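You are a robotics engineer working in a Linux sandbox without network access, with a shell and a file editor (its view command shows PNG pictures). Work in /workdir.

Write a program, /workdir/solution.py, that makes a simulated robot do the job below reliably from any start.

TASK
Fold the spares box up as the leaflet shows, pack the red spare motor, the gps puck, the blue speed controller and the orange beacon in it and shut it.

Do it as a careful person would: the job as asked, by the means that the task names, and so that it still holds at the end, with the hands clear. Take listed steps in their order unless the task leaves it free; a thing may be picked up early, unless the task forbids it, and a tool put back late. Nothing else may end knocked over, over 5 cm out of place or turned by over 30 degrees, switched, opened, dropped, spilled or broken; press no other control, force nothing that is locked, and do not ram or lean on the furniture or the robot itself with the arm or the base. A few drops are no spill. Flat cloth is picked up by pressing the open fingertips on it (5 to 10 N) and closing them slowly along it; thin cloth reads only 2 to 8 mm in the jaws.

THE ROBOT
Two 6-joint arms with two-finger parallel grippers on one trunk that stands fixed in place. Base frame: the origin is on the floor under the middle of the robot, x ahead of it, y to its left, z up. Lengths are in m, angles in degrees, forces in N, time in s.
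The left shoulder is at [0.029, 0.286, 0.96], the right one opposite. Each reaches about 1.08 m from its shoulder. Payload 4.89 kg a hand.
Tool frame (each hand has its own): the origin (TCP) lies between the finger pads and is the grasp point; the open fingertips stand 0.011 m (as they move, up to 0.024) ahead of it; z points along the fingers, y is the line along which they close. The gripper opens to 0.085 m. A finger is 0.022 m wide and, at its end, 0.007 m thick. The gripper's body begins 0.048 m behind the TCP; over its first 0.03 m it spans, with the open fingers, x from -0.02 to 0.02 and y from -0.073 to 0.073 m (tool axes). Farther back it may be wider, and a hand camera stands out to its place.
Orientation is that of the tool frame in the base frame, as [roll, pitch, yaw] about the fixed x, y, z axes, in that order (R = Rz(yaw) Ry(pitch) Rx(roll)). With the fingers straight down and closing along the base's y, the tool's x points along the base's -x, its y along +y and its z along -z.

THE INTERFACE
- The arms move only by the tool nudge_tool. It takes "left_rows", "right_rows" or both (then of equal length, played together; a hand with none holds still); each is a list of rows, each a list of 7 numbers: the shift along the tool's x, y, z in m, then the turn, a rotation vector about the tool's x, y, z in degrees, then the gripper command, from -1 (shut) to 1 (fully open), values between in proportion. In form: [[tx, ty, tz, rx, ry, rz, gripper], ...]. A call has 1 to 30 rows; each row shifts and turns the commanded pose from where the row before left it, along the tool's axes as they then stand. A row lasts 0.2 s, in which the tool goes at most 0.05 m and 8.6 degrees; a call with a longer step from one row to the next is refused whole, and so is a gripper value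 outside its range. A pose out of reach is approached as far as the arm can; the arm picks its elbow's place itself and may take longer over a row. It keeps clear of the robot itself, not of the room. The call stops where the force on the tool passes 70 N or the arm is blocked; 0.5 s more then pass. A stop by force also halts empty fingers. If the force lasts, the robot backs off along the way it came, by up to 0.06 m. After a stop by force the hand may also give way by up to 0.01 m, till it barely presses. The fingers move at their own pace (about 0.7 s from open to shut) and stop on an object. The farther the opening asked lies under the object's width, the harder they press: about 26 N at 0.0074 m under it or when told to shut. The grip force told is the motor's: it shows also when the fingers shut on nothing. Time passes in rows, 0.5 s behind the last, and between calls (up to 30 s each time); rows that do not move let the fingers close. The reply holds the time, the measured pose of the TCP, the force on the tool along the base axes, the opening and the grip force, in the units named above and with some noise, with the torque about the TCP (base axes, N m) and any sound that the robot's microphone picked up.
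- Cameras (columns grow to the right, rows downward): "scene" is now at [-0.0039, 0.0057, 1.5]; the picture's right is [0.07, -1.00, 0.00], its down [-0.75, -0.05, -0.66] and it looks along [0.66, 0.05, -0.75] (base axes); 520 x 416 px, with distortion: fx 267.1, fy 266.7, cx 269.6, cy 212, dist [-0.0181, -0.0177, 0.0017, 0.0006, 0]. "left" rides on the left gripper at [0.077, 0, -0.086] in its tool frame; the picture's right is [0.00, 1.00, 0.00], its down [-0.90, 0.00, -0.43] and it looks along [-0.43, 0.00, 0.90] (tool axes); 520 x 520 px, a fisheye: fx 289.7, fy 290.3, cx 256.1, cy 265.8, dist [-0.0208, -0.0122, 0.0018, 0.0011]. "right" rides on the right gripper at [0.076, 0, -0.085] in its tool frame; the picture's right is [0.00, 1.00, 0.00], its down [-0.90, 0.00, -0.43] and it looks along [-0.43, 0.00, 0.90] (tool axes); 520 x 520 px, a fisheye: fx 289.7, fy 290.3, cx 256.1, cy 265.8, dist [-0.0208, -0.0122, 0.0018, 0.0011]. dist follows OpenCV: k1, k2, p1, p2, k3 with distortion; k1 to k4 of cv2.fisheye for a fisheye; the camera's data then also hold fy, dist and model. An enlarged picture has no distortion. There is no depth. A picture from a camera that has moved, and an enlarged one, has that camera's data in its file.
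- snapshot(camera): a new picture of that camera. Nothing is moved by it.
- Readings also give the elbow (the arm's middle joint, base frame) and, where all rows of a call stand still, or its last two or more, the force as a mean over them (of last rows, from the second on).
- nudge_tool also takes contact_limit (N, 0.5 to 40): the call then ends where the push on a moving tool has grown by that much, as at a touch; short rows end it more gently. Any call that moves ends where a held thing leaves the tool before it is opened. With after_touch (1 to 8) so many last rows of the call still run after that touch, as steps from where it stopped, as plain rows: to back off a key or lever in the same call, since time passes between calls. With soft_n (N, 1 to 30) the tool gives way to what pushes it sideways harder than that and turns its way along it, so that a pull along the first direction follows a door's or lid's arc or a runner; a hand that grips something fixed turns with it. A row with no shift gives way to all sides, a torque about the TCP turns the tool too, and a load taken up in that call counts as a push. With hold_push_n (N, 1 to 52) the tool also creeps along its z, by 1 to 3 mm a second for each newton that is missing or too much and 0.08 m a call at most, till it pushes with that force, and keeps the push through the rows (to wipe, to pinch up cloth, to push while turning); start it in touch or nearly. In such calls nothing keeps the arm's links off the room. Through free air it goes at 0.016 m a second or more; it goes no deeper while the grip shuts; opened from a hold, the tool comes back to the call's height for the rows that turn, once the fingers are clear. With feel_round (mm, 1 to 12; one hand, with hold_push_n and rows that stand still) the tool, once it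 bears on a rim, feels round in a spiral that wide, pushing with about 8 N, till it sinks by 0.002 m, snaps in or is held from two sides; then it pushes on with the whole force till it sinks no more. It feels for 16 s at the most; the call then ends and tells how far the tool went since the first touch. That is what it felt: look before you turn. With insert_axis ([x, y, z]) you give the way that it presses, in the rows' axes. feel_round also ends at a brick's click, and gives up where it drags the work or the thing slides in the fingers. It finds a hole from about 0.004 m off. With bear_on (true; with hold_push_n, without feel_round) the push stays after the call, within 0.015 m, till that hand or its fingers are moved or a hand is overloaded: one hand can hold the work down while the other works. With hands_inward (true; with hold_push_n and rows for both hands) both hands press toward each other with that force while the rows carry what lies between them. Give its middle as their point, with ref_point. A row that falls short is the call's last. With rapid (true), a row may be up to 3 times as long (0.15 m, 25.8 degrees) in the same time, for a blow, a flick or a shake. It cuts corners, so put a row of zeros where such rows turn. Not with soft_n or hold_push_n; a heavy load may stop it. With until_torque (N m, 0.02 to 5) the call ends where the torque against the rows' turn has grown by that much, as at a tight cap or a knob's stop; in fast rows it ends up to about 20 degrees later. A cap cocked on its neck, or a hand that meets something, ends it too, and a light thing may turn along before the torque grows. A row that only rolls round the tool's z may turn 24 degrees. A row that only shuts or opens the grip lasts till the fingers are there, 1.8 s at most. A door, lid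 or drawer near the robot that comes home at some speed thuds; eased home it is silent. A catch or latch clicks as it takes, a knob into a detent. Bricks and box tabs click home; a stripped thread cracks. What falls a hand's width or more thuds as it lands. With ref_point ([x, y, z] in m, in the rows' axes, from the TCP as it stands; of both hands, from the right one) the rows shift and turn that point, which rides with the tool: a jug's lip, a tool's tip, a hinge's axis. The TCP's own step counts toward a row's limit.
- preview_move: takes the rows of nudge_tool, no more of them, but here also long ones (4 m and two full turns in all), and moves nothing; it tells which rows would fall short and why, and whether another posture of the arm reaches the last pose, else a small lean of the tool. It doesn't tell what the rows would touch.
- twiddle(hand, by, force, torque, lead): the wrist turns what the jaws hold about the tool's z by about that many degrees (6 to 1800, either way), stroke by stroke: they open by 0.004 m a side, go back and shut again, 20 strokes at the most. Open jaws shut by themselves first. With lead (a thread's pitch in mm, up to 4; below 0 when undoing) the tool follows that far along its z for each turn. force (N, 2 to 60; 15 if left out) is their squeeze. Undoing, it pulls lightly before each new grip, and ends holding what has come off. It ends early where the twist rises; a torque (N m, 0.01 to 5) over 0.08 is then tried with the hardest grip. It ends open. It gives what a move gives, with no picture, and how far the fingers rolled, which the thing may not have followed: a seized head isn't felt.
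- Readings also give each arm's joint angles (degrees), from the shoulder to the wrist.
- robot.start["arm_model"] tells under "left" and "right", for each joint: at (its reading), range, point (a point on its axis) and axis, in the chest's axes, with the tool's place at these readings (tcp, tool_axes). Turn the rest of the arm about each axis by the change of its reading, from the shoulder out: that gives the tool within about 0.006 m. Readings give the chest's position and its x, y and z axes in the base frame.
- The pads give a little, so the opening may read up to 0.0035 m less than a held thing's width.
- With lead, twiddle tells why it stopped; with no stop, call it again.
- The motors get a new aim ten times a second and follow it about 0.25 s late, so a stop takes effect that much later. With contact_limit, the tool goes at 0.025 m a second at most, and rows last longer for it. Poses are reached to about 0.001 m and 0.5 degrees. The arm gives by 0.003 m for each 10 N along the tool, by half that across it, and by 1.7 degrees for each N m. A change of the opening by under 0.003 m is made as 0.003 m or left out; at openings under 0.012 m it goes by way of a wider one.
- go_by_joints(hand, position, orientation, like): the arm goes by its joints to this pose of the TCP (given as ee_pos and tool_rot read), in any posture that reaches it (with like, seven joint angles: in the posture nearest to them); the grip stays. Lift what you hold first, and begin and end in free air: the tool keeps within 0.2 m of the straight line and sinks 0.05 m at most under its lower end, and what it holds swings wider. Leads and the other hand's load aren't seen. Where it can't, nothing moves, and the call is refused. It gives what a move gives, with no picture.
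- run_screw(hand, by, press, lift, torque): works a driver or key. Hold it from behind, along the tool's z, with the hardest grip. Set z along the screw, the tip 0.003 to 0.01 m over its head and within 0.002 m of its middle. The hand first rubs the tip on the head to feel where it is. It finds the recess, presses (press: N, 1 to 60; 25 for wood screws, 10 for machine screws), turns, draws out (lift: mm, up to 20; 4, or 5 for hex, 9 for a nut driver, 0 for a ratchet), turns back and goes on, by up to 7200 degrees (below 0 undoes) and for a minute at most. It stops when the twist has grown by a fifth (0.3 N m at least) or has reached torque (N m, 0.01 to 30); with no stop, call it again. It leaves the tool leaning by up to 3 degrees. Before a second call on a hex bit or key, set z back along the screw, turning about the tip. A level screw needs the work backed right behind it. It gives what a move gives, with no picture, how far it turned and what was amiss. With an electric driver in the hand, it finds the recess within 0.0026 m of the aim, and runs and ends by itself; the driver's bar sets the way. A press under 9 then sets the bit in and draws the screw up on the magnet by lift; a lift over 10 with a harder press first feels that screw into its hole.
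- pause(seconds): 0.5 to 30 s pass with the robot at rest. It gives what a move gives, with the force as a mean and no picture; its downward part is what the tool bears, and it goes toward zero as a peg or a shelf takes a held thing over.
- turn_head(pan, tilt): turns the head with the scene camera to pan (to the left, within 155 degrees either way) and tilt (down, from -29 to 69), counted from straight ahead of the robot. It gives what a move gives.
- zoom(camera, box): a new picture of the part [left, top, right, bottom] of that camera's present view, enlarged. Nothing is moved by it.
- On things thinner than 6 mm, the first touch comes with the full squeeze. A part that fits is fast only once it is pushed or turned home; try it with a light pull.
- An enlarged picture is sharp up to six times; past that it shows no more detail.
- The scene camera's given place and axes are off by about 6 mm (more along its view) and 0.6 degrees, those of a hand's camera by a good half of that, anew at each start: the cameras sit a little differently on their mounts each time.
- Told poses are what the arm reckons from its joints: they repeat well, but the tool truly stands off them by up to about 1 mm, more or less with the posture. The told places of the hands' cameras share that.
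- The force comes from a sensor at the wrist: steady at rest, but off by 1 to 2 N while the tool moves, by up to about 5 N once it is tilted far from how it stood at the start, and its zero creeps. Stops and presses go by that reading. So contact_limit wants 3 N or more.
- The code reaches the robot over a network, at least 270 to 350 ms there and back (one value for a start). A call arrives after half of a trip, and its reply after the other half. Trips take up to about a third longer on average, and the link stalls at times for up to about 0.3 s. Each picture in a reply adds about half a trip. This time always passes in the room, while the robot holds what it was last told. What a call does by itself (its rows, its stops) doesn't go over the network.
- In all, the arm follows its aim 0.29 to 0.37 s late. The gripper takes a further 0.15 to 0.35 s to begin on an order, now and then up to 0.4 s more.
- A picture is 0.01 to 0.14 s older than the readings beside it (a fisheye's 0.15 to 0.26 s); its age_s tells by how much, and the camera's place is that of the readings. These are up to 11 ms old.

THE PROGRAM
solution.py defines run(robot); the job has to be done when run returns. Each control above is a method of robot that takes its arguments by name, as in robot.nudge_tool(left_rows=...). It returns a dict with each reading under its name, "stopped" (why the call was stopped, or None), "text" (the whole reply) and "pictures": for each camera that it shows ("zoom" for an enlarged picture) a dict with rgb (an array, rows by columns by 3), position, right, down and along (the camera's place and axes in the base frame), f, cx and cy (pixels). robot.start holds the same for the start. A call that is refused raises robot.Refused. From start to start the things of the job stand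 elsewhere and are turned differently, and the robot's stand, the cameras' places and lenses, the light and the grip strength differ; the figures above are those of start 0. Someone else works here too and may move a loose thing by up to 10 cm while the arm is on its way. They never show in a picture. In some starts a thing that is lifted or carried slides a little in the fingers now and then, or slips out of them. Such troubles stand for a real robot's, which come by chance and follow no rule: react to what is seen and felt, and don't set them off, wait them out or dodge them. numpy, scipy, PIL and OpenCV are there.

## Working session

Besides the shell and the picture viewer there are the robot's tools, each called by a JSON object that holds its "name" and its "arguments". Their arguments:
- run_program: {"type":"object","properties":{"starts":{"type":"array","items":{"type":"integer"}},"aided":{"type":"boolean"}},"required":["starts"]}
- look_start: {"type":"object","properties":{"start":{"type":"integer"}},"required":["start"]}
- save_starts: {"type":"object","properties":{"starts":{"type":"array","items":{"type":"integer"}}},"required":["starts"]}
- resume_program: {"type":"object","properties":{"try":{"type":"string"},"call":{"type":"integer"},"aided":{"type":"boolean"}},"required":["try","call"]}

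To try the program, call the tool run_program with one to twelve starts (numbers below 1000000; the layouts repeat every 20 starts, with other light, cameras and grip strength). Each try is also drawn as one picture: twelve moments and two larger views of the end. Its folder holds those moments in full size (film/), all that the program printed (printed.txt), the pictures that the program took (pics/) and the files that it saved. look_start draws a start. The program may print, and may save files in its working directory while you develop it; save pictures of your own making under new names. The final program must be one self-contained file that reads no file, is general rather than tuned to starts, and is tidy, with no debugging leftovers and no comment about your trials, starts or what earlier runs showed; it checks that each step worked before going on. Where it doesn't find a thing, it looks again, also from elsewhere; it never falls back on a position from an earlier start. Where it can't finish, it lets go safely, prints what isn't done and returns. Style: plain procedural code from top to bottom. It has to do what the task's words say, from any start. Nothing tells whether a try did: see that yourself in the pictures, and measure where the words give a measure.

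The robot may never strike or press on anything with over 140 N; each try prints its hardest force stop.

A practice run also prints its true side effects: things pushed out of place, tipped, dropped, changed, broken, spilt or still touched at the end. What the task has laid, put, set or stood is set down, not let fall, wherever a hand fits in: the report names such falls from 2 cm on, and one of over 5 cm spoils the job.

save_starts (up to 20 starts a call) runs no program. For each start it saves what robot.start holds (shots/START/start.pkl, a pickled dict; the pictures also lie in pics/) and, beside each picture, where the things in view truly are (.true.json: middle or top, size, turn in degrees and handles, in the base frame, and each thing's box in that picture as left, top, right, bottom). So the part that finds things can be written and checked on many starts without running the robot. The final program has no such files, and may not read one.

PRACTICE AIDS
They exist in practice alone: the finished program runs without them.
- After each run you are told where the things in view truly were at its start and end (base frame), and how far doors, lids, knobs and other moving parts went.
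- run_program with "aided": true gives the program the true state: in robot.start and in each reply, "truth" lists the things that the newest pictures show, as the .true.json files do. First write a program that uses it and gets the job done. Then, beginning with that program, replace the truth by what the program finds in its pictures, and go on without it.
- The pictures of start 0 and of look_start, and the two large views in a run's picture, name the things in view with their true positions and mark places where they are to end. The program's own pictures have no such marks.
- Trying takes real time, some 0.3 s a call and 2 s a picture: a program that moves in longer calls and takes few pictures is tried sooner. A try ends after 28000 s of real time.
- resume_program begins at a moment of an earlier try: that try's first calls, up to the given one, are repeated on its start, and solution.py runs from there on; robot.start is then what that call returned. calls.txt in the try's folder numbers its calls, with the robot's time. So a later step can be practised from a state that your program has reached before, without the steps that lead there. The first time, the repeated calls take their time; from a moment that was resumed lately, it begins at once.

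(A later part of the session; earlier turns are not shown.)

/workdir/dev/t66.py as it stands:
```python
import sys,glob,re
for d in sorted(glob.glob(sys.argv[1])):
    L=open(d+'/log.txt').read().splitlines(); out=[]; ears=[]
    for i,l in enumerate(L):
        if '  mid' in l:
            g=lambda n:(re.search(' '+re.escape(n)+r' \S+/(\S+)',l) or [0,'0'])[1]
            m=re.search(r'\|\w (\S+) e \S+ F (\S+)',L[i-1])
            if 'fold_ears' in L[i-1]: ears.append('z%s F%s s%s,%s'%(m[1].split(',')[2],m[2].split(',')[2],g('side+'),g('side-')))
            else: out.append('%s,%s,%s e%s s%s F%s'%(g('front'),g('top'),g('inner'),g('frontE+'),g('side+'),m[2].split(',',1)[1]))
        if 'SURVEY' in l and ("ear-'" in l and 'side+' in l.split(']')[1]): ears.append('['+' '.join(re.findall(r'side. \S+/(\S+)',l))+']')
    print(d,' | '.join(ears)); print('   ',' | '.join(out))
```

{"name": "run_program", "arguments": {"starts": [321,323,328,322,324,326,329], "aided": true}}

```text
start 321: the program ran to its end; ended at 789 s after 374 calls; force stops 0; side effects: none; picture: runs/066_start321/film.png
truly, at the start (base frame, m): spares box middle [0.585, 0.008, 0.741], turned 31.0 degrees; red spare motor middle [0.59, -0.287, 0.751], turned -37.0 degrees; spares box inside top [0.584, 0.01, 0.743], turned 31.0 degrees; gps puck middle [0.797, -0.193, 0.749], turned 148.0 degrees; blue speed controller middle [0.829, 0.245, 0.748], turned -18.0 degrees; orange beacon middle [0.745, 0.293, 0.749], turned -22.0 degrees; spares box lid middle [0.485, 0.178, 0.741], turned to -0.0 degrees (shut 90.0, open 0.0); spares box right lid wing middle [0.574, 0.234, 0.741], turned to 0.0 degrees (shut 90.0, open 0.0); spares box back wall middle [0.533, 0.095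, 0.741], turned to -0.0 degrees (shut 90.0, open 0.0); spares box lid flap middle [0.438, 0.257, 0.741], turned to 0.0 degrees (shut 90.0, open 0.0); spares box right back ear middle [0.634, 0.154, 0.741], turned to 0.0 degrees (shut 90.0, open 0.0); spares box left lid wing middle [0.392, 0.127, 0.741], turned to 0.0 degrees (shut 90.0, open 0.0); spares box inner wall middle [0.664, -0.127, 0.741], turned to -0.0 degrees (shut 90.0, open 0.0); spares box left back ear middle [0.434, 0.036, 0.741], turned to 0.0 degrees (shut 90.0, open 0.0); spares box wall top middle [0.65, -0.103, 0.741], turned to -0.0 degrees (shut 90.0, open 0.0); spares box left front ear middle [0.537, -0.139, 0.741], turned to -0.0 degrees (shut 90.0, open 0.0)
truly, at the end (base frame, m): spares box middle [0.569, -0.053, 0.741], turned 0.0 degrees; spares box wall top middle [0.569, -0.126, 0.791], turned to 87.5 degrees (shut 90.0, open 0.0); spares box front wall middle [0.569, -0.13, 0.766], turned to 89.4 degrees (shut 90.0, open 0.0); spares box inner wall middle [0.569, -0.122, 0.767], turned to 91.6 degrees (shut 90.0, open 0.0); spares box lid flap middle [0.569, -0.118, 0.769], turned to 86.6 degrees (shut 90.0, open 0.0); orange push-on propeller middle [0.607, 0.675, 0.761], turned 0.0 degrees; green push-on propeller middle [0.657, 0.675, 0.761], turned 0.0 degrees; spares box left side middle [0.478, -0.052, 0.766], turned to 89.4 degrees (shut 90.0, open 0.0); spares box left lid wing middle [0.486, -0.048, 0.771], turned to 101.3 degrees (shut 90.0, open 0.0); spares box lid middle [0.57, -0.046, 0.79], turned to 93.0 degrees (shut 90.0, open 0.0)
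truly, parts that move: spares box lid turns from 90 (shut) to 0 (open) degrees: -0 at the start, -0.1 to 93 on the way, 93 at the end; spares box right lid wing turns from 90 (shut) to 0 (open) degrees: 0 at the start, 0 to 168.6 on the way, 99.7 at the end; spares box back wall turns from 90 (shut) to 0 (open) degrees: -0 at the start, -0.5 to 90.5 on the way, 87.5 at the end; spares box lid flap turns from 90 (shut) to 0 (open) degrees: 0 at the start, 0 to 98.7 on the way, 86.6 at the end; spares box right back ear turns from 90 (shut) to 0 (open) degrees: 0 at the start, -22.9 to 149.3 on the way, 89.4 at the end; spares box left lid wing turns from 90 (shut) to 0 (open) degrees: 0 at the start, 0 to 171.4 on the way, 101.3 at the end; spares box inner wall turns from 90 (shut) to 0 (open) degrees: -0 at the start, -0 to 108.4 on the way, 91.6 at the end; spares box left back ear turns from 90 (shut) to 0 (open) degrees: 0 at the start, -27.9 to 152.2 on the way, 89.4 at the end
end t 789.0

start 323: the program ran to its end; ended at 856 s after 378 calls; force stops 0; side effects: none; picture: runs/066_start323/film.png
truly, at the start (base frame, m): spares box middle [0.553, 0.031, 0.741], turned -164.0 degrees; red spare motor middle [0.81, -0.299, 0.751], turned -40.0 degrees; spares box inside top [0.554, 0.029, 0.743], turned -164.0 degrees; gps puck middle [0.742, -0.266, 0.749], turned 166.0 degrees; blue speed controller middle [0.525, 0.279, 0.748], turned 13.0 degrees; orange beacon middle [0.698, 0.242, 0.749], turned -92.0 degrees; spares box left front ear middle [0.637, 0.161, 0.741], turned to -0.0 degrees (shut 90.0, open 0.0); spares box inner wall middle [0.511, 0.182, 0.741], turned to -0.0 degrees (shut 90.0, open 0.0); spares box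 wall top middle [0.519, 0.155, 0.741], turned to -0.0 degrees (shut 90.0, open 0.0); spares box lid flap middle [0.632, -0.247, 0.741], turned to 0.0 degrees (shut 90.0, open 0.0); spares box front wall middle [0.526, 0.128, 0.741], turned to -0.0 degrees (shut 90.0, open 0.0); spares box left side middle [0.665, 0.062, 0.741], turned to 0.0 degrees (shut 90.0, open 0.0); spares box lid middle [0.607, -0.159, 0.741], turned to 0.0 degrees (shut 90.0, open 0.0); spares box right lid wing middle [0.506, -0.191, 0.741], turned to 0.0 degrees (shut 90.0, open 0.0); spares box left lid wing middle [0.709, -0.133, 0.741], turned to 0.0 degrees (shut 90.0, open 0.0); box leaflet middle [0.939, 0.076, 0.873], turned -91.0 degrees
truly, at the end (base frame, m): spares box middle [0.574, 0.04, 0.741], turned -179.0 degrees; spares box wall top middle [0.573, 0.114, 0.791], turned to 85.7 degrees (shut 90.0, open 0.0); spares box front wall middle [0.573, 0.117, 0.766], turned to 89.4 degrees (shut 90.0, open 0.0); spares box inner wall middle [0.573, 0.11, 0.767], turned to 93.5 degrees (shut 90.0, open 0.0); spares box lid flap middle [0.573, 0.105, 0.769], turned to 86.7 degrees (shut 90.0, open 0.0); orange push-on propeller middle [0.607, 0.675, 0.761], turned 0.0 degrees; green push-on propeller middle [0.657, 0.675, 0.761], turned 0.0 degrees; spares box right side middle [0.482, 0.039, 0.766], turned to 89.3 degrees (shut 90.0, open 0.0); spares box right lid wing middle [0.49, 0.035, 0.771], turned to 99.3 degrees (shut 90.0, open 0.0); spares box lid middle [0.574, 0.033, 0.79], turned to 93.0 degrees (shut 90.0, open 0.0)
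truly, parts that move: spares box left front ear turns from 90 (shut) to 0 (open) degrees: -0 at the start, -24.9 to 149.4 on the way, 89.6 at the end; spares box inner wall turns from 90 (shut) to 0 (open) degrees: -0 at the start, -0 to 108.5 on the way, 93.5 at the end; spares box wall top turns from 90 (shut) to 0 (open) degrees: -0 at the start, -0 to 98.6 on the way, 85.7 at the end; spares box lid flap turns from 90 (shut) to 0 (open) degrees: 0 at the start, 0 to 94.8 on the way, 86.7 at the end; spares box front wall turns from 90 (shut) to 0 (open) degrees: -0 at the start, -0.2 to 90.6 on the way, 89.4 at the end; spares box left side turns from 90 (shut) to 0 (open) degrees: 0 at the start, 0 to 145.1 on the way, 89.3 at the end; spares box lid turns from 90 (shut) to 0 (open) degrees: 0 at the start, -0.1 to 93 on the way, 93 at the end; spares box right lid wing turns from 90 (shut) to 0 (open) degrees: 0 at the start, 0 to 168.1 on the way, 99.3 at the end
end t 855.9

start 328: the program ran to its end; ended at 824 s after 384 calls; force stops 0; side effects: none; picture: runs/066_start328/film.png
truly, at the start (base frame, m): spares box middle [0.569, 0.116, 0.741], turned 8.0 degrees; red spare motor middle [0.592, -0.108, 0.751], turned -3.0 degrees; spares box inside top [0.569, 0.118, 0.743], turned 8.0 degrees; gps puck middle [0.759, -0.135, 0.749], turned 88.0 degrees; blue speed controller middle [0.745, 0.323, 0.748], turned -34.0 degrees; orange beacon middle [0.756, 0.101, 0.749], turned -1.0 degrees; spares box lid flap middle [0.53, 0.402, 0.741], turned to 0.0 degrees (shut 90.0, open 0.0); spares box right lid wing middle [0.647, 0.329, 0.741], turned to 0.0 degrees (shut 90.0, open 0.0); spares box lid middle [0.543, 0.311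, 0.741], turned to 0.0 degrees (shut 90.0, open 0.0); spares box inner wall middle [0.591, -0.039, 0.741], turned to 0.0 degrees (shut 90.0, open 0.0); spares box wall top middle [0.587, -0.012, 0.741], turned to -0.0 degrees (shut 90.0, open 0.0); spares box right back ear middle [0.671, 0.232, 0.741], turned to 0.0 degrees (shut 90.0, open 0.0); spares box back wall middle [0.556, 0.216, 0.741], turned to 0.0 degrees (shut 90.0, open 0.0); spares box left lid wing middle [0.437, 0.3, 0.741], turned to 0.0 degrees (shut 90.0, open 0.0); spares box front wall middle [0.583, 0.016, 0.741], turned to -0.0 degrees (shut 90.0, open 0.0); spares box right front ear middle [0.698, 0.03, 0.741], turned to -0.0 degrees (shut 90.0, open 0.0)
truly, at the end (base frame, m): spares box middle [0.524, -0.07, 0.741], turned -1.0 degrees; spares box wall top middle [0.523, -0.144, 0.791], turned to 86.9 degrees (shut 90.0, open 0.0); spares box front wall middle [0.523, -0.147, 0.766], turned to 89.4 degrees (shut 90.0, open 0.0); spares box inner wall middle [0.523, -0.14, 0.767], turned to 92.3 degrees (shut 90.0, open 0.0); spares box lid flap middle [0.523, -0.135, 0.768], turned to 86.3 degrees (shut 90.0, open 0.0); spares box lid middle [0.524, -0.063, 0.789], turned to 93.4 degrees (shut 90.0, open 0.0); spares box left side middle [0.433, -0.069, 0.766], turned to 89.8 degrees (shut 90.0, open 0.0); spares box left lid wing middle [0.441, -0.065, 0.771], turned to 100.9 degrees (shut 90.0, open 0.0); orange push-on propeller middle [0.557, 0.725, 0.761], turned 0.0 degrees; green push-on propeller middle [0.607, 0.725, 0.761], turned 0.0 degrees; spares box right side middle [0.616, -0.071, 0.766], turned to 89.7 degrees (shut 90.0, open 0.0)
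truly, parts that move: spares box lid flap turns from 90 (shut) to 0 (open) degrees: 0 at the start, 0 to 96.6 on the way, 86.3 at the end; spares box right lid wing turns from 90 (shut) to 0 (open) degrees: 0 at the start, 0 to 167.7 on the way, 99.1 at the end; spares box lid turns from 90 (shut) to 0 (open) degrees: 0 at the start, -0.1 to 93.4 on the way, 93.4 at the end; spares box inner wall turns from 90 (shut) to 0 (open) degrees: 0 at the start, 0 to 108.8 on the way, 92.3 at the end; spares box wall top turns from 90 (shut) to 0 (open) degrees: -0 at the start, -0.1 to 98.6 on the way, 86.9 at the end; spares box right back ear turns from 90 (shut) to 0 (open) degrees: 0 at the start, -26.2 to 149.7 on the way, 89.4 at the end; spares box back wall turns from 90 (shut) to 0 (open) degrees: 0 at the start, -0.4 to 90.5 on the way, 87.5 at the end; spares box left lid wing turns from 90 (shut) to 0 (open) degrees: 0 at the start, 0 to 170.8 on the way, 100.9 at the end
end t 823.8

start 322: the program ran to its end; ended at 789 s after 355 calls; force stops 0; side effects: none; picture: runs/066_start322/film.png
truly, at the start (base frame, m): spares box middle [0.529, 0.071, 0.741], turned -176.0 degrees; red spare motor middle [0.662, -0.229, 0.751], turned 39.0 degrees; spares box inside top [0.529, 0.069, 0.743], turned -176.0 degrees; gps puck middle [0.754, -0.094, 0.749], turned -155.0 degrees; blue speed controller middle [0.755, 0.121, 0.748], turned 7.0 degrees; orange beacon middle [0.639, 0.31, 0.749], turned -103.0 degrees; spares box lid flap middle [0.548, -0.217, 0.741], turned to 0.0 degrees (shut 90.0, open 0.0); spares box lid middle [0.542, -0.126, 0.741], turned to 0.0 degrees (shut 90.0, open 0.0); spares box left lid wing middle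 [0.647, -0.122, 0.741], turned to 0.0 degrees (shut 90.0, open 0.0); spares box right lid wing middle [0.436, -0.136, 0.741], turned to 0.0 degrees (shut 90.0, open 0.0); spares box inner wall middle [0.519, 0.227, 0.741], turned to 0.0 degrees (shut 90.0, open 0.0); spares box back wall middle [0.536, -0.03, 0.741], turned to -0.0 degrees (shut 90.0, open 0.0); spares box wall top middle [0.521, 0.2, 0.741], turned to -0.0 degrees (shut 90.0, open 0.0); spares box left back ear middle [0.651, -0.022, 0.741], turned to 0.0 degrees (shut 90.0, open 0.0); spares box left front ear middle [0.638, 0.18, 0.741], turned to -0.0 degrees (shut 90.0, open 0.0); spares box front wall middle [0.523, 0.172, 0.741], turned to -0.0 degrees (shut 90.0, open 0.0)
truly, at the end (base frame, m): spares box middle [0.527, 0.064, 0.741], turned -180.0 degrees; spares box wall top middle [0.527, 0.137, 0.791], turned to 87.6 degrees (shut 90.0, open 0.0); spares box front wall middle [0.527, 0.141, 0.766], turned to 89.4 degrees (shut 90.0, open 0.0); spares box inner wall middle [0.527, 0.133, 0.767], turned to 91.5 degrees (shut 90.0, open 0.0); spares box lid flap middle [0.527, 0.129, 0.769], turned to 86.8 degrees (shut 90.0, open 0.0); spares box lid middle [0.527, 0.057, 0.79], turned to 92.9 degrees (shut 90.0, open 0.0); spares box right side middle [0.435, 0.064, 0.766], turned to 89.3 degrees (shut 90.0, open 0.0); spares box right lid wing middle [0.443, 0.059, 0.772], turned to 100.5 degrees (shut 90.0, open 0.0); orange push-on propeller middle [0.557, 0.725, 0.761], turned 0.0 degrees; green push-on propeller middle [0.607, 0.725, 0.761], turned 0.0 degrees; spares box left side middle [0.619, 0.064, 0.766], turned to 89.3 degrees (shut 90.0, open 0.0)
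truly, parts that move: spares box lid flap turns from 90 (shut) to 0 (open) degrees: 0 at the start, 0 to 97.1 on the way, 86.8 at the end; spares box lid turns from 90 (shut) to 0 (open) degrees: 0 at the start, -0.1 to 92.9 on the way, 92.9 at the end; spares box left lid wing turns from 90 (shut) to 0 (open) degrees: 0 at the start, 0 to 170.7 on the way, 100.9 at the end; spares box right lid wing turns from 90 (shut) to 0 (open) degrees: 0 at the start, 0 to 170 on the way, 100.5 at the end; spares box inner wall turns from 90 (shut) to 0 (open) degrees: 0 at the start, 0 to 108.5 on the way, 91.5 at the end; spares box back wall turns from 90 (shut) to 0 (open) degrees: -0 at the start, -0.6 to 90.5 on the way, 87.5 at the end; spares box wall top turns from 90 (shut) to 0 (open) degrees: -0 at the start, -0 to 98.6 on the way, 87.6 at the end; spares box left back ear turns from 90 (shut) to 0 (open) degrees: 0 at the start, -27.9 to 149.3 on the way, 89.4 at the end
end t 788.3

start 324: the program ran to its end; ended at 796 s after 373 calls; force stops 0; side effects: none; picture: runs/066_start324/film.png
truly, at the start (base frame, m): spares box middle [0.529, 0.025, 0.741], turned 154.0 degrees; red spare motor middle [0.584, -0.314, 0.751], turned 10.0 degrees; spares box inside top [0.528, 0.024, 0.743], turned 154.0 degrees; gps puck middle [0.725, -0.21, 0.749], turned -36.0 degrees; blue speed controller middle [0.5, 0.308, 0.748], turned -68.0 degrees; orange beacon middle [0.652, 0.247, 0.749], turned 10.0 degrees; spares box left lid wing middle [0.536, -0.201, 0.741], turned to 0.0 degrees (shut 90.0, open 0.0); spares box left back ear middle [0.589, -0.116, 0.741], turned to 0.0 degrees (shut 90.0, open 0.0); spares box inner wall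 middle [0.597, 0.166, 0.741], turned to -0.0 degrees (shut 90.0, open 0.0); spares box lid middle [0.442, -0.152, 0.741], turned to -0.0 degrees (shut 90.0, open 0.0); spares box wall top middle [0.585, 0.141, 0.741], turned to -0.0 degrees (shut 90.0, open 0.0); spares box left side middle [0.633, -0.025, 0.741], turned to 0.0 degrees (shut 90.0, open 0.0); spares box back wall middle [0.484, -0.066, 0.741], turned to -0.0 degrees (shut 90.0, open 0.0); spares box lid flap middle [0.403, -0.235, 0.741], turned to 0.0 degrees (shut 90.0, open 0.0); spares box front wall middle [0.573, 0.116, 0.741], turned to -0.0 degrees (shut 90.0, open 0.0); gps mast middle [0.827, 0.567, 0.79], turned 90.0 degrees
truly, at the end (base frame, m): spares box middle [0.517, 0.061, 0.741], turned -180.0 degrees; spares box inside top [0.517, 0.059, 0.743], turned -180.0 degrees; spares box wall top middle [0.517, 0.134, 0.791], turned to 85.8 degrees (shut 90.0, open 0.0); orange push-on propeller middle [0.557, 0.625, 0.761], turned 0.0 degrees; spares box front wall middle [0.517, 0.138, 0.766], turned to 89.4 degrees (shut 90.0, open 0.0); spares box inner wall middle [0.517, 0.13, 0.767], turned to 93.4 degrees (shut 90.0, open 0.0); green push-on propeller middle [0.607, 0.625, 0.761], turned 0.0 degrees; spares box lid flap middle [0.517, 0.126, 0.768], turned to 86.4 degrees (shut 90.0, open 0.0); green push-on propeller middle [0.657, 0.625, 0.761], turned 0.0 degrees; spares box lid middle [0.517, 0.054, 0.789], turned to 93.3 degrees (shut 90.0, open 0.0); spares box right side middle [0.425, 0.061, 0.766], turned to 89.4 degrees (shut 90.0, open 0.0); spares box right lid wing middle [0.433, 0.056, 0.771], turned to 100.6 degrees (shut 90.0, open 0.0); propeller board middle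 [0.697, 0.625, 0.754], turned -90.0 degrees; gold thumb nut middle [0.762, 0.565, 0.759], turned 90.0 degrees; spares box left side middle [0.608, 0.061, 0.766], turned to 89.4 degrees (shut 90.0, open 0.0)
truly, parts that move: spares box left lid wing turns from 90 (shut) to 0 (open) degrees: 0 at the start, 0 to 170.1 on the way, 100.6 at the end; spares box left back ear turns from 90 (shut) to 0 (open) degrees: 0 at the start, -26.8 to 151 on the way, 89.5 at the end; spares box inner wall turns from 90 (shut) to 0 (open) degrees: -0 at the start, -0 to 109.5 on the way, 93.4 at the end; spares box lid turns from 90 (shut) to 0 (open) degrees: -0 at the start, -0.1 to 93.3 on the way, 93.3 at the end; spares box wall top turns from 90 (shut) to 0 (open) degrees: -0 at the start, -0 to 98.5 on the way, 85.8 at the end; spares box left side turns from 90 (shut) to 0 (open) degrees: 0 at the start, 0 to 145.8 on the way, 89.4 at the end; spares box back wall turns from 90 (shut) to 0 (open) degrees: -0 at the start, -0.5 to 90.5 on the way, 87.5 at the end; spares box lid flap turns from 90 (shut) to 0 (open) degrees: 0 at the start, 0 to 98.3 on the way, 86.4 at the end
end t 796.3

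start 326: the program ran to its end; ended at 889 s after 410 calls; force stops 0; side effects: none; picture: runs/066_start326/film.png
truly, at the start (base frame, m): spares box middle [0.461, -0.039, 0.741], turned 149.0 degrees; red spare motor middle [0.598, -0.256, 0.751], turned -74.0 degrees; spares box inside top [0.461, -0.04, 0.743], turned 149.0 degrees; gps puck middle [0.732, -0.276, 0.749], turned 4.0 degrees; blue speed controller middle [0.605, 0.256, 0.748], turned 28.0 degrees; orange beacon middle [0.663, 0.155, 0.749], turned 29.0 degrees; spares box left lid wing middle [0.447, -0.265, 0.741], turned to 0.0 degrees (shut 90.0, open 0.0); spares box left back ear middle [0.508, -0.185, 0.741], turned to 0.0 degrees (shut 90.0, open 0.0); spares box inner wall middle [0.543, 0.095, 0.741], turned to -0.0 degrees (shut 90.0, open 0.0); spares box lid middle [0.359, -0.207, 0.741], turned to -0.0 degrees (shut 90.0, open 0.0); spares box wall top middle [0.529, 0.071, 0.741], turned to -0.0 degrees (shut 90.0, open 0.0); spares box left side middle [0.561, -0.099, 0.741], turned to 0.0 degrees (shut 90.0, open 0.0); spares box back wall middle [0.409, -0.125, 0.741], turned to -0.0 degrees (shut 90.0, open 0.0); spares box lid flap middle [0.311, -0.285, 0.741], turned to 0.0 degrees (shut 90.0, open 0.0); spares box front wall middle [0.514, 0.048, 0.741], turned to -0.0 degrees (shut 90.0, open 0.0); spares box right front ear middle [0.416, 0.109, 0.741], turned to -0.0 degrees (shut 90.0, open 0.0)
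truly, at the end (base frame, m): spares box middle [0.507, 0.03, 0.741], turned 180.0 degrees; spares box inside top [0.507, 0.028, 0.743], turned 180.0 degrees; orange push-on propeller middle [0.507, 0.575, 0.761], turned 0.0 degrees; green push-on propeller middle [0.557, 0.575, 0.761], turned 0.0 degrees; green push-on propeller middle [0.607, 0.575, 0.761], turned 0.0 degrees; orange push-on propeller middle [0.657, 0.575, 0.761], turned 0.0 degrees; propeller board middle [0.647, 0.575, 0.754], turned -90.0 degrees; spares box wall top middle [0.507, 0.103, 0.791], turned to 86.5 degrees (shut 90.0, open 0.0); gold thumb nut middle [0.712, 0.515, 0.759], turned 90.0 degrees; spares box front wall middle [0.507, 0.107, 0.766], turned to 89.4 degrees (shut 90.0, open 0.0); spares box inner wall middle [0.507, 0.099, 0.767], turned to 92.6 degrees (shut 90.0, open 0.0); spares box lid flap middle [0.507, 0.095, 0.768], turned to 86.4 degrees (shut 90.0, open 0.0); gps mast middle [0.777, 0.517, 0.79], turned 90.0 degrees; gold thumb nut middle [0.712, 0.573, 0.759], turned 90.0 degrees; spares box back wall middle [0.507, -0.048, 0.766], turned to 87.5 degrees (shut 90.0, open 0.0); spares box lid middle [0.507, 0.023, 0.789], turned to 93.3 degrees (shut 90.0, open 0.0)
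truly, parts that move: spares box left lid wing turns from 90 (shut) to 0 (open) degrees: 0 at the start, 0 to 170.6 on the way, 100.8 at the end; spares box left back ear turns from 90 (shut) to 0 (open) degrees: 0 at the start, -27.9 to 147.7 on the way, 89.4 at the end; spares box inner wall turns from 90 (shut) to 0 (open) degrees: -0 at the start, -0 to 108.8 on the way, 92.6 at the end; spares box lid turns from 90 (shut) to 0 (open) degrees: -0 at the start, -0.2 to 93.3 on the way, 93.3 at the end; spares box wall top turns from 90 (shut) to 0 (open) degrees: -0 at the start, -0 to 98.5 on the way, 86.5 at the end; spares box left side turns from 90 (shut) to 0 (open) degrees: 0 at the start, 0 to 146.7 on the way, 89.4 at the end; spares box back wall turns from 90 (shut) to 0 (open) degrees: -0 at the start, -0.7 to 90.5 on the way, 87.5 at the end; spares box lid flap turns from 90 (shut) to 0 (open) degrees: 0 at the start, 0 to 97 on the way, 86.4 at the end
end t 888.5

start 329: the program ran to its end; ended at 886 s after 395 calls; force stops 0; side effects: none; picture: runs/066_start329/film.png
truly, at the start (base frame, m): spares box middle [0.491, -0.018, 0.741], turned -43.0 degrees; red spare motor middle [0.483, -0.307, 0.751], turned -82.0 degrees; spares box inside top [0.492, -0.017, 0.743], turned -43.0 degrees; gps puck middle [0.632, -0.209, 0.749], turned 79.0 degrees; blue speed controller middle [0.404, 0.239, 0.748], turned 14.0 degrees; orange beacon middle [0.576, 0.293, 0.749], turned 73.0 degrees; spares box lid flap middle [0.687, 0.194, 0.741], turned to 0.0 degrees (shut 90.0, open 0.0); spares box left lid wing middle [0.55, 0.201, 0.741], turned to 0.0 degrees (shut 90.0, open 0.0); spares box lid middle [0.625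, 0.127, 0.741], turned to 0.0 degrees (shut 90.0, open 0.0); gps mast middle [0.777, 0.617, 0.79], turned 90.0 degrees; box leaflet middle [0.844, -0.089, 0.873], turned -97.0 degrees; gold thumb nut middle [0.712, 0.615, 0.759], turned 90.0 degrees; spares box left back ear middle [0.474, 0.135, 0.741], turned to 0.0 degrees (shut 90.0, open 0.0); spares box right front ear middle [0.507, -0.172, 0.741], turned to -0.0 degrees (shut 90.0, open 0.0); light switch rocker middle [0.986, -0.35, 1.193], turned to 7.0 degrees (shut -7.0, open 7.0); spares box right lid wing middle [0.705, 0.057, 0.741], turned to 0.0 degrees (shut 90.0, open 0.0)
truly, at the end (base frame, m): spares box middle [0.505, -0.028, 0.741], turned -1.0 degrees; spares box wall top middle [0.504, -0.101, 0.791], turned to 87.7 degrees (shut 90.0, open 0.0); orange push-on propeller middle [0.507, 0.675, 0.761], turned 0.0 degrees; green push-on propeller middle [0.557, 0.675, 0.761], turned 0.0 degrees; spares box front wall middle [0.504, -0.105, 0.766], turned to 89.4 degrees (shut 90.0, open 0.0); spares box inner wall middle [0.504, -0.097, 0.767], turned to 91.4 degrees (shut 90.0, open 0.0); spares box lid flap middle [0.504, -0.093, 0.769], turned to 86.7 degrees (shut 90.0, open 0.0); green push-on propeller middle [0.607, 0.675, 0.761], turned 0.0 degrees; orange push-on propeller middle [0.657, 0.675, 0.761], turned 0.0 degrees; spares box left back ear middle [0.441, 0.046, 0.766], turned to 89.4 degrees (shut 90.0, open 0.0); propeller board middle [0.647, 0.675, 0.754], turned -90.0 degrees; spares box back wall middle [0.505, 0.05, 0.766], turned to 87.5 degrees (shut 90.0, open 0.0); gps mast middle [0.777, 0.617, 0.79], turned 90.0 degrees; spares box lid middle [0.505, -0.021,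 0.79], turned to 92.9 degrees (shut 90.0, open 0.0); spares box left lid wing middle [0.421, -0.023, 0.772], turned to 100.6 degrees (shut 90.0, open 0.0); spares box left side middle [0.413, -0.027, 0.766], turned to 89.6 degrees (shut 90.0, open 0.0)
truly, parts that move: spares box lid flap turns from 90 (shut) to 0 (open) degrees: 0 at the start, 0 to 97.9 on the way, 86.7 at the end; spares box left lid wing turns from 90 (shut) to 0 (open) degrees: 0 at the start, 0 to 170.2 on the way, 100.6 at the end; spares box lid turns from 90 (shut) to 0 (open) degrees: 0 at the start, -0.1 to 92.9 on the way, 92.9 at the end; spares box left back ear turns from 90 (shut) to 0 (open) degrees: 0 at the start, -27.9 to 150 on the way, 89.4 at the end; spares box right front ear turns from 90 (shut) to 0 (open) degrees: -0 at the start, -27 to 148.4 on the way, 89.6 at the end; light switch rocker turns from -7 (shut) to 7 (open) degrees: 7 at the start, 7 to 7 on the way, 7 at the end; spares box right lid wing turns from 90 (shut) to 0 (open) degrees: 0 at the start, 0 to 167.7 on the way, 99.2 at the end; spares box inner wall turns from 90 (shut) to 0 (open) degrees: 0 at the start, 0 to 108.4 on the way, 91.4 at the end
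end t 885.3
```

```bash
cd /workdir; cp final.py dev/final_v4.py; cp final.py solution.py; python3 dev/t66.py 'runs/066*'; sed -n 1,400p src/e_spares.py
```

```text
runs/066_start321 z47.2 F7.9 s92,? | z47.1 F4.6 s?,92 | [87 85] | z46.8 F3.4 s92,85 | z46.6 F3.6 s87,92 | [87 86]
    73,57,11 e88 s87 F-2.1,3.0 | 80,63,11 e88 s87 F-1.7,3.6 | 85,74,11 e89 s87 F-0.8,3.4 | 88,82,11 e93 s88 F-0.5,5.3 | 91,98,12 e94 s91 F-1.2,6.2 | 91,99,26 e92 s91 F0.2,7.7 | 90,99,38 e91 s91 F1.0,6.2 | 52,57,19 e87 s87 F-0.6,0.1
runs/066_start322 z46.9 F6.0 s92,? | z47.1 F4.6 s?,92 | [87 87] | z47.3 F7.2 s92,87 | z47.8 F6.7 s87,92 | [87 87]
    74,58,11 e88 s87 F-1.2,2.4 | 81,63,11 e89 s87 F-0.6,2.5 | 86,73,11 e89 s87 F-0.5,2.7 | 89,82,11 e92 s88 F-0.8,4.4 | 91,97,13 e94 s90 F-1.0,6.0 | 91,99,27 e93 s91 F0.7,7.0 | 91,99,38 e92 s91 F1.5,5.8 | 52,57,19 e88 s87 F-0.2,0.0
runs/066_start323 z47.1 F4.0 s92,? | z47.2 F4.7 s?,92 | [87 86] | z46.8 F4.9 s92,86 | z47.1 F4.1 s87,92 | [87 86]
    75,57,11 e88 s87 F-1.4,2.2 | 82,63,11 e89 s87 F-1.1,1.5 | 86,74,11 e90 s87 F-0.0,2.4 | 90,82,11 e94 s88 F-0.3,5.1 | 91,96,13 e94 s90 F-0.9,5.2 | 91,99,27 e93 s91 F0.7,6.1 | 91,99,37 e92 s91 F1.8,5.7 | 52,58,18 e88 s87 F-0.2,-0.6
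runs/066_start324 z47.3 F5.0 s92,86 | z47.3 F3.0 s?,92 | [87 86] | z47.6 F4.7 s92,86 | z47.6 F3.3 s87,92 | [87 87]
    73,58,12 e88 s87 F-1.4,2.7 | 81,64,11 e89 s87 F-0.8,2.0 | 85,76,11 e89 s87 F-0.1,2.6 | 89,84,11 e93 s88 F0.0,4.7 | 91,97,13 e94 s90 F-0.5,5.6 | 91,98,28 e93 s91 F1.1,6.2 | 90,98,40 e92 s91 F2.6,4.4 | 52,57,20 e89 s87 F0.3,-1.0
runs/066_start326 z47.1 F5.6 s92,? | z47.2 F4.2 s?,92 | [87 87] | z47.7 F8.1 s92,87 | z47.9 F6.4 s87,92 | [87 87]
    78,53,11 e88 s87 F-0.8,3.1 | 86,57,11 e89 s87 F0.2,3.1 | 91,69,11 e92 s88 F-1.3,2.4 | 91,81,11 e92 s88 F-2.0,5.0 | 91,97,12 e92 s90 F-0.9,5.2 | 91,98,25 e91 s90 F1.0,5.9 | 90,98,36 e90 s90 F1.1,5.4 | 52,57,18 e88 s87 F0.3,-0.8
runs/066_start328 z47.0 F5.8 s92,? | z46.9 F4.9 s?,92 | [87 86] | z46.7 F7.0 s92,86 | z46.3 F5.2 s87,92 | [87 86]
    73,58,11 e88 s87 F-0.6,2.4 | 79,65,11 e88 s87 F-0.7,2.7 | 85,75,11 e89 s87 F-0.3,2.9 | 88,84,11 e92 s88 F-0.2,4.8 | 91,97,12 e94 s91 F-1.0,6.4 | 91,99,28 e93 s91 F0.9,6.9 | 91,99,38 e92 s91 F1.8,5.9 | 52,57,18 e88 s87 F0.4,0.1
runs/066_start329 z47.0 F7.6 s92,? | z47.4 F3.4 s?,92 | [87 86] | z46.8 F6.1 s92,86 | z46.9 F5.9 s87,92 | [87 87]
    73,58,12 e88 s87 F-1.2,2.6 | 79,65,12 e88 s87 F-0.9,1.9 | 84,76,12 e89 s87 F-0.6,2.8 | 88,85,11 e92 s88 F-0.8,4.8 | 91,98,13 e93 s90 F-1.2,6.7 | 91,98,28 e92 s90 F0.5,5.4 | 90,98,39 e91 s90 F1.3,5.5 | 52,58,20 e88 s87 F-0.6,-0.3
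# ---------------------------------------------------------------- moving the spares

# A zone is (thing, X from, X to, Y from, Y to, height): a block that is fixed in the thing's frame.
FLAT_BOX = [(BOX, -140, 140, -133, 262, 3), (BOX, -88, 88, -182, 308, 3)]
FINGER_ROOM = [(BOX, -168, 168, -13, 13, 3), (BOX, -157, 157, 198, 224, 3), (BOX, -13, 13, -210, 338, 3)]
OPEN_BOX = [(BOX, -94, -89, -79, 79, 52), (BOX, 89, 94, -79, 79, 52), (BOX, -94, 94, -79, -67, 52),
            (BOX, -94, 94, 70, 130, 52), (BOX, -90, 90, 100, 170, 120), (BOX, -90, 90, 140, 230, 175)]


def zone_of(spare):
    length, width = spare['size']
    return spare, -length / 2, length / 2, -width / 2, width / 2, TALLEST_SPARE


def zones_but(spare):
    return [zone_of(other) for other in SPARES if other is not spare]


def radius(spare):
    length, width = spare['size']
    return length / 2 if length == width else np.hypot(length, width) / 2


def local(thing, points):
    return (np.asarray(points, float)[..., :2] - origin(thing)[:2]) @ axes(thing)[:2, :2]


def gap(points, zones, frame=None):
    """The level distance from each point to the nearest zone."""
    gaps = [np.full(np.shape(points)[:-1], 999.0)]
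    for thing, x0, x1, y0, y1, _ in zones:
        p = local(frame or thing, points)
        gaps.append(np.linalg.norm(p - np.clip(p, (x0, y0), (x1, y1)), axis=-1))
    return np.min(gaps, 0)


def rooms(place, camera, width, tips, zones):
    """How far each part of the upright gripper, with its fingertips that high, stays from the zones."""
    parts = [(82, 0, 30, 107), (-43, 0, 25, 108), (0, 0, 45, 100)]
    for side in (-1, 1):
        parts += [(0, side * (width / 2 + 3), 11, 0), (0, side * (width / 2 + 17), 14, 42), (0, side * 60, 18, 80)]
    return np.array([gap(place + x * unit(camera) + y * unit(camera + 90), [z for z in zones if z[5] > tips + up]) - r
                     for x, y, r, up in parts])


def room_for_gripper(place, camera, width, tips, zones):
    return rooms(place, camera, width, tips, zones).min(0)


def hand_for(*places):
    """The hand that stays farthest from its reach's end and from the other, parked hand; and how far."""
    slack = {hand: min(min(LOW_REACH - np.linalg.norm(place[:2] - SHOULDERS[hand]),
                           np.linalg.norm(place[:2] - PARKING[other]) - 220) for place in places)
             for hand, other in (HANDS, HANDS[::-1])}
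    return max(slack.items(), key=lambda item: item[1])


def best_grasp(spare, hand, zones):
    """The camera's azimuth and the spare's width for the grasp that has most room."""
    length, width = spare['size']
    if length == width:
        grasps = [(camera, width) for camera in range(0, 360, 15)]
    else:
        grasps = [(spare['yaw'] + a, length if a % 180 else width) for a in (0, 90, 180, 270)]

    def merit(grasp):
        camera, across = grasp
        room = rooms(origin(spare)[:2], camera, across + 18, 4, zones)
        off = abs(wrap(camera - EASY_CAMERA[hand]))
        return min(room.min(), 12) + room[room < 0].sum() - 0.03 * off - 20 * (off > 140) - 5 * (across > width)
    return max(grasps, key=merit)


def find_spares(spares):
    """Finds the spares on the table with the head camera; where that fails or has misled, with the hands'."""
    region = TABLE['middle'] + (30, 0), TABLE['half'] + (40, 15)
    stand_aside()
    from_head, from_hands = [table_picture()], []
    for spare in spares:
        found = find_spare(spare, from_head, *region)
        if spare.pop('missed', False) or not found:
            from_hands = from_hands or look_closer()
            if not find_spare(spare, from_hands, *region) and not found:
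                raise Trouble(f'the {spare["name"]} is not to be seen')


def look_closer():
    """Pictures of the far and the near half of the table from both hands."""
    pictures = []
    for x in TABLE['near'] + np.array([360, 160]):
        travel({hand: overhead(hand, on_table(x, TABLE['middle'][1] + 200 * side, 240, 180, SHUT), 260)
                for hand, side in zip(HANDS, (1, -1))}, 260, still=2)
        pictures += [hand_picture(hand) for hand in HANDS]
    return pictures


def above(spare, camera, width, zones):
    """The pose from which a hand looks at a spare and then goes down to it."""
    height = 75
    while room_for_gripper(origin(spare)[:2], camera, width + 20, height - 10, zones) < 0:
        height += 20
    return on_table(spare['x'], spare['y'], height, camera, width + 20)


def look_at(spare, hand, zones, height):
    """Finds a spare anew from close by, coming in at that height; if it doesn't show, from another side too."""
    camera, width = best_grasp(spare, hand, zones)
    for side in (camera, camera - np.copysign(70, wrap(camera - EASY_CAMERA[hand]))):
        travel({**parking(), hand: above(spare, side, width, zones)}, height, still=2)
        take_stock()
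        if find_spare(spare, [hand_picture(hand)], origin(spare), (25, 25)):
            return
    spare['missed'] = True
    raise Trouble(f'the {spare["name"]} is not where it was seen')


def draw_clear(spare, hand, zones):
    """Draws a spare, with the fingertips on its top, away from what leaves no room to grip it."""
    start = origin(spare)[:2]
    way = max(map(unit, range(0, 360, 15)), key=lambda d: gap(start + 10 * d, zones) + gap(start + 30 * d, zones))
    place, R, _ = AIM[hand]
    move({hand: (place + [*(4 * way), 0], R, SHUT)}, still=4)
    touch_down(hand, tip_height(hand) - 10)
    move({hand: (AIM[hand][0] + [*(25 * way), 0], R, SHUT)}, step=5, hold_push_n=3)
    move({hand: shifted(hand, (0, 0, 60))}, step=20)


def pick_up(spare, hand, zones, height):
    """Grips a spare where it lies, coming in at that height; returns the camera's azimuth and the width."""
    look_at(spare, hand, zones, height)
    camera, width = best_grasp(spare, hand, zones)
    over = above(spare, camera, width, zones)
    if np.linalg.norm(twist(AIM[hand], over)) > 30:
        travel({hand: over}, height)
    move({hand: swing(hand, AIM[hand], over)}, angle=8.5)
    lying = spare['z'] - BOX['z']
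    if room_for_gripper(origin(spare)[:2], camera, width + 20, lying + 3, zones) < 2:
        # Not every spare follows the fingertips, so each third time the fingers feel their way down to it.
        spare['cramped'] = spare.get('cramped', 0) + 1
        if spare['cramped'] % 3:
            draw_clear(spare, hand, zones)
            raise Trouble(f'the {spare["name"]} had to be drawn clear')
    place, R, _ = on_table(spare['x'], spare['y'], lying + 3, camera, width)
    if move({hand: (place, R, width + 20)}, step=5, contact_limit=8) and tip_height(hand) > lying + 11:
        raise Trouble(f'the fingers did not get down beside the {spare["name"]}')
    move({hand: shifted(hand, (0, 0, 0), SHUT)}, still=5)
    if not 12 < opening(hand) < width + 6:
        move({hand: shifted(hand, (0, 0, 0), width + 20)}, still=4)
        raise Trouble(f'the grip missed the {spare["name"]}')
    return camera, opening(hand)


def carry(spare, hand, width, cameras, corners, zones):
    """Takes a gripped spare by way of the corners to just over the last one, never higher than need be."""
    route = np.array([origin(spare)[:2], *corners])
    covered = np.append(0, np.cumsum(np.linalg.norm(np.diff(route, axis=0), axis=1)))
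    first, last = (lean_and_roll(hand, upright(camera))[3] for camera in cameras)
    stops = []
    for t in np.linspace(0, 1, int(max(covered[-1] / 20, abs(last - first) / 8)) + 2):
        place = np.array([np.interp(t * covered[-1], covered, values) for values in route.T])
        camera, height = first + (last - first) * t, 0
        while min(room_for_gripper(place, camera, width, height, zones),
                  gap(place, [z for z in zones if z[5] > height]) - radius(spare)) < 5:
            height += 6
        stops.append((*place, height + 20, camera))
    way = [on_table(x, y, max(stop[2] for stop in stops[max(0, k - 1):k + 2]), camera, width)
           for k, (x, y, _, camera) in enumerate(stops)] + [on_table(*route[-1], 21, last, width)]
    spare['astray'] = True
    move({hand: [(place, R, SHUT) for place, R, _ in way]}, step=30, angle=8.5)
    if opening(hand) < 10:
        raise Trouble(f'the {spare["name"]} has slipped from the fingers')
    spare['astray'] = False


def is_holding(hand):
    """Whether shut fingers stay apart; those that have just lost their hold need a moment to close."""
    if AIM[hand][2] > SHUT or opening(hand) < THINNEST_HOLD:
        return False
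    call('pause', seconds=1)
    return opening(hand) >= THINNEST_HOLD


def set_down():
    """If a hand holds something, lowers that till it stands, and lets go."""
    for hand in filter(is_holding, HANDS):
        width = opening(hand)
        try:
            move({hand: shifted(hand, (0, 0, -tip_height(hand) - 3))}, step=3, contact_limit=4)
        except Trouble as trouble:
            print(f'While setting down: {trouble}.')
        move({hand: shifted(hand, (0, 0, 0), min(width + 12, OPEN))}, still=4)
        move({hand: shifted(hand, (0, 0, 60))}, step=20)


def lie_on_the_way(goal, points):
    """The distance from points to what the flat box covers on its way to the goal, and needs there."""
    gaps = [gap(points, FINGER_ROOM, goal)]
    for t in np.linspace(0, 1, 8):
        gaps.append(gap(points, FLAT_BOX, part_way(goal, t)))
    return np.min(gaps, 0)


def part_way(goal, t):
    return dict(BOX, x=BOX['x'] + (goal['x'] - BOX['x']) * t, y=BOX['y'] + (goal['y'] - BOX['y']) * t,
                yaw=BOX['yaw'] + wrap(goal['yaw'] - BOX['yaw']) * t)


def in_the_way(goal):
    return [spare for spare in SPARES if lie_on_the_way(goal, origin(spare)) < radius(spare) + 10]


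def work_place():
    """Where to fold: square to the table, just inside its near edge, with the fewest spares in the way."""
    flip = BOX['flip']
    middles = np.arange(max(TABLE['right'] + 280, -70), min(TABLE['left'] - 280, 70) + 1, 5)
    goals = [dict(BOX, x=max(TABLE['near'] + 158, 505), y=y + 65 * flip, yaw=180.0 if flip > 0 else 0.0)
             for y in (middles if len(middles) else [TABLE['middle'][1]])]
    return min(goals, key=lambda g: 300 * len(in_the_way(g)) + abs(g['y'] - 65 * flip) + 0.2 * abs(g['y'] - BOX['y']))


def put_aside(spare, goal):
    """Moves a spare to the nearest free spot of the table that the box will not need."""
    spots = plan_grid((TABLE['near'] + 175, TABLE['middle'][1]), (135, TABLE['half'][1] - 32), 8, 0)
    spots = spots.reshape(-1, 3)[:, :2]
    room = np.minimum(lie_on_the_way(goal, spots) - 20, gap(spots, zones_but(spare)) - 35) - radius(spare)
    room = np.minimum(room, [5 * hand_for(origin(spare), spot)[1] for spot in spots])
    spot = spots[np.argmax(np.minimum(room, 0) - 0.02 * np.linalg.norm(spots - origin(spare)[:2], axis=1))]
    hand = hand_for(origin(spare), spot)[0]
    zones = zones_but(spare) + [(BOX, -140, 140, -133, 308, box_height())]
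    camera, width = pick_up(spare, hand, zones, box_height() + 150)
    carry(spare, hand, width, (camera, camera), [spot], zones)


def clear_the_way(goal):
    """Puts aside the spares that lie where the box or the fingers have to go."""
    for _ in range(10):
        if not in_the_way(goal):
            return
        try:
            put_aside(in_the_way(goal)[0], goal)
        except Trouble as trouble:
            print(f'While making room: {trouble}.')
        set_down()
        find_spares(SPARES)
    raise Trouble('there is no room to fold')


def is_near(goal, slack=1):
    off = np.abs([*local(goal, origin(BOX)), wrap(BOX['yaw'] - goal['yaw'])])
    return bool(np.all(off < slack * np.array([5, 10, 2])))


def slide_box(goal):
    """Slides the box with a fingertip near each end, till it lies at the goal."""
    spots = {ROLE['front']: ((0, -110 if BOX['front'] < 5 else -20), -90), ROLE['rear']: ((0, 245), 90)}
    for _ in range(8):
        locate([box_picture()])
        if is_near(goal):
            return
        approach({hand: at((*spot, 10), upright(camera)) for hand, (spot, camera) in spots.items()}, 90)
        move({hand: shifted(hand, (0, 0, -9.5)) for hand in spots}, step=4, still=1)
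        # The fingers slip on the card, most of all in turning it, so they go farther than it has to.
        pivot = axes(BOX) @ [0, 65, 0]
        shift = 1.4 * (origin(goal) + axes(goal) @ [0, 65, 0] - origin(BOX) - pivot)
        spin = 1.9 * wrap(goal['yaw'] - BOX['yaw'])
        share = min(1, 130 / (np.linalg.norm(shift) + 3 * abs(spin)))
        middle = origin(BOX) + pivot
        move({hand: [(middle + t * shift + turn([0, 0, t * spin]) @ (AIM[hand][0] - middle),
                      turn([0, 0, t * spin / 2]) @ AIM[hand][1], SHUT) for t in np.linspace(0, share, 5)[1:]]
              for hand in spots}, step=10, hold_push_n=6)
        move({hand: shifted(hand, (0, 0, 70)) for hand in spots}, step=25, still=2)
        take_stock()
        BOX.update(part_way(goal, 0.9 * share))
        search(BOX, box_picture(), origin(BOX), (80, 80), BOX['yaw'] + np.arange(-24, 25, 3), 4)
    locate([box_picture()])
    if not is_near(goal, 2):
        raise Trouble('the box does not slide into place')


def make_room():
    """Clears the table round the box, and slides the box to its work place unless it lies near enough."""
    stand_aside()
    picture = table_picture()
    locate([picture])
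    if 'near' not in TABLE:
        find_table(picture)
    find_spares(SPARES)
    goal = work_place()
    started = BOX['side+'] > 8
    if started and (BOX['floor'] > 8 or is_near(dict(goal, y=BOX['y']), 3) and abs(BOX['y'] - goal['y']) < 60):
        goal = dict(BOX)
    clear_the_way(goal)
    slide_box(goal)
```

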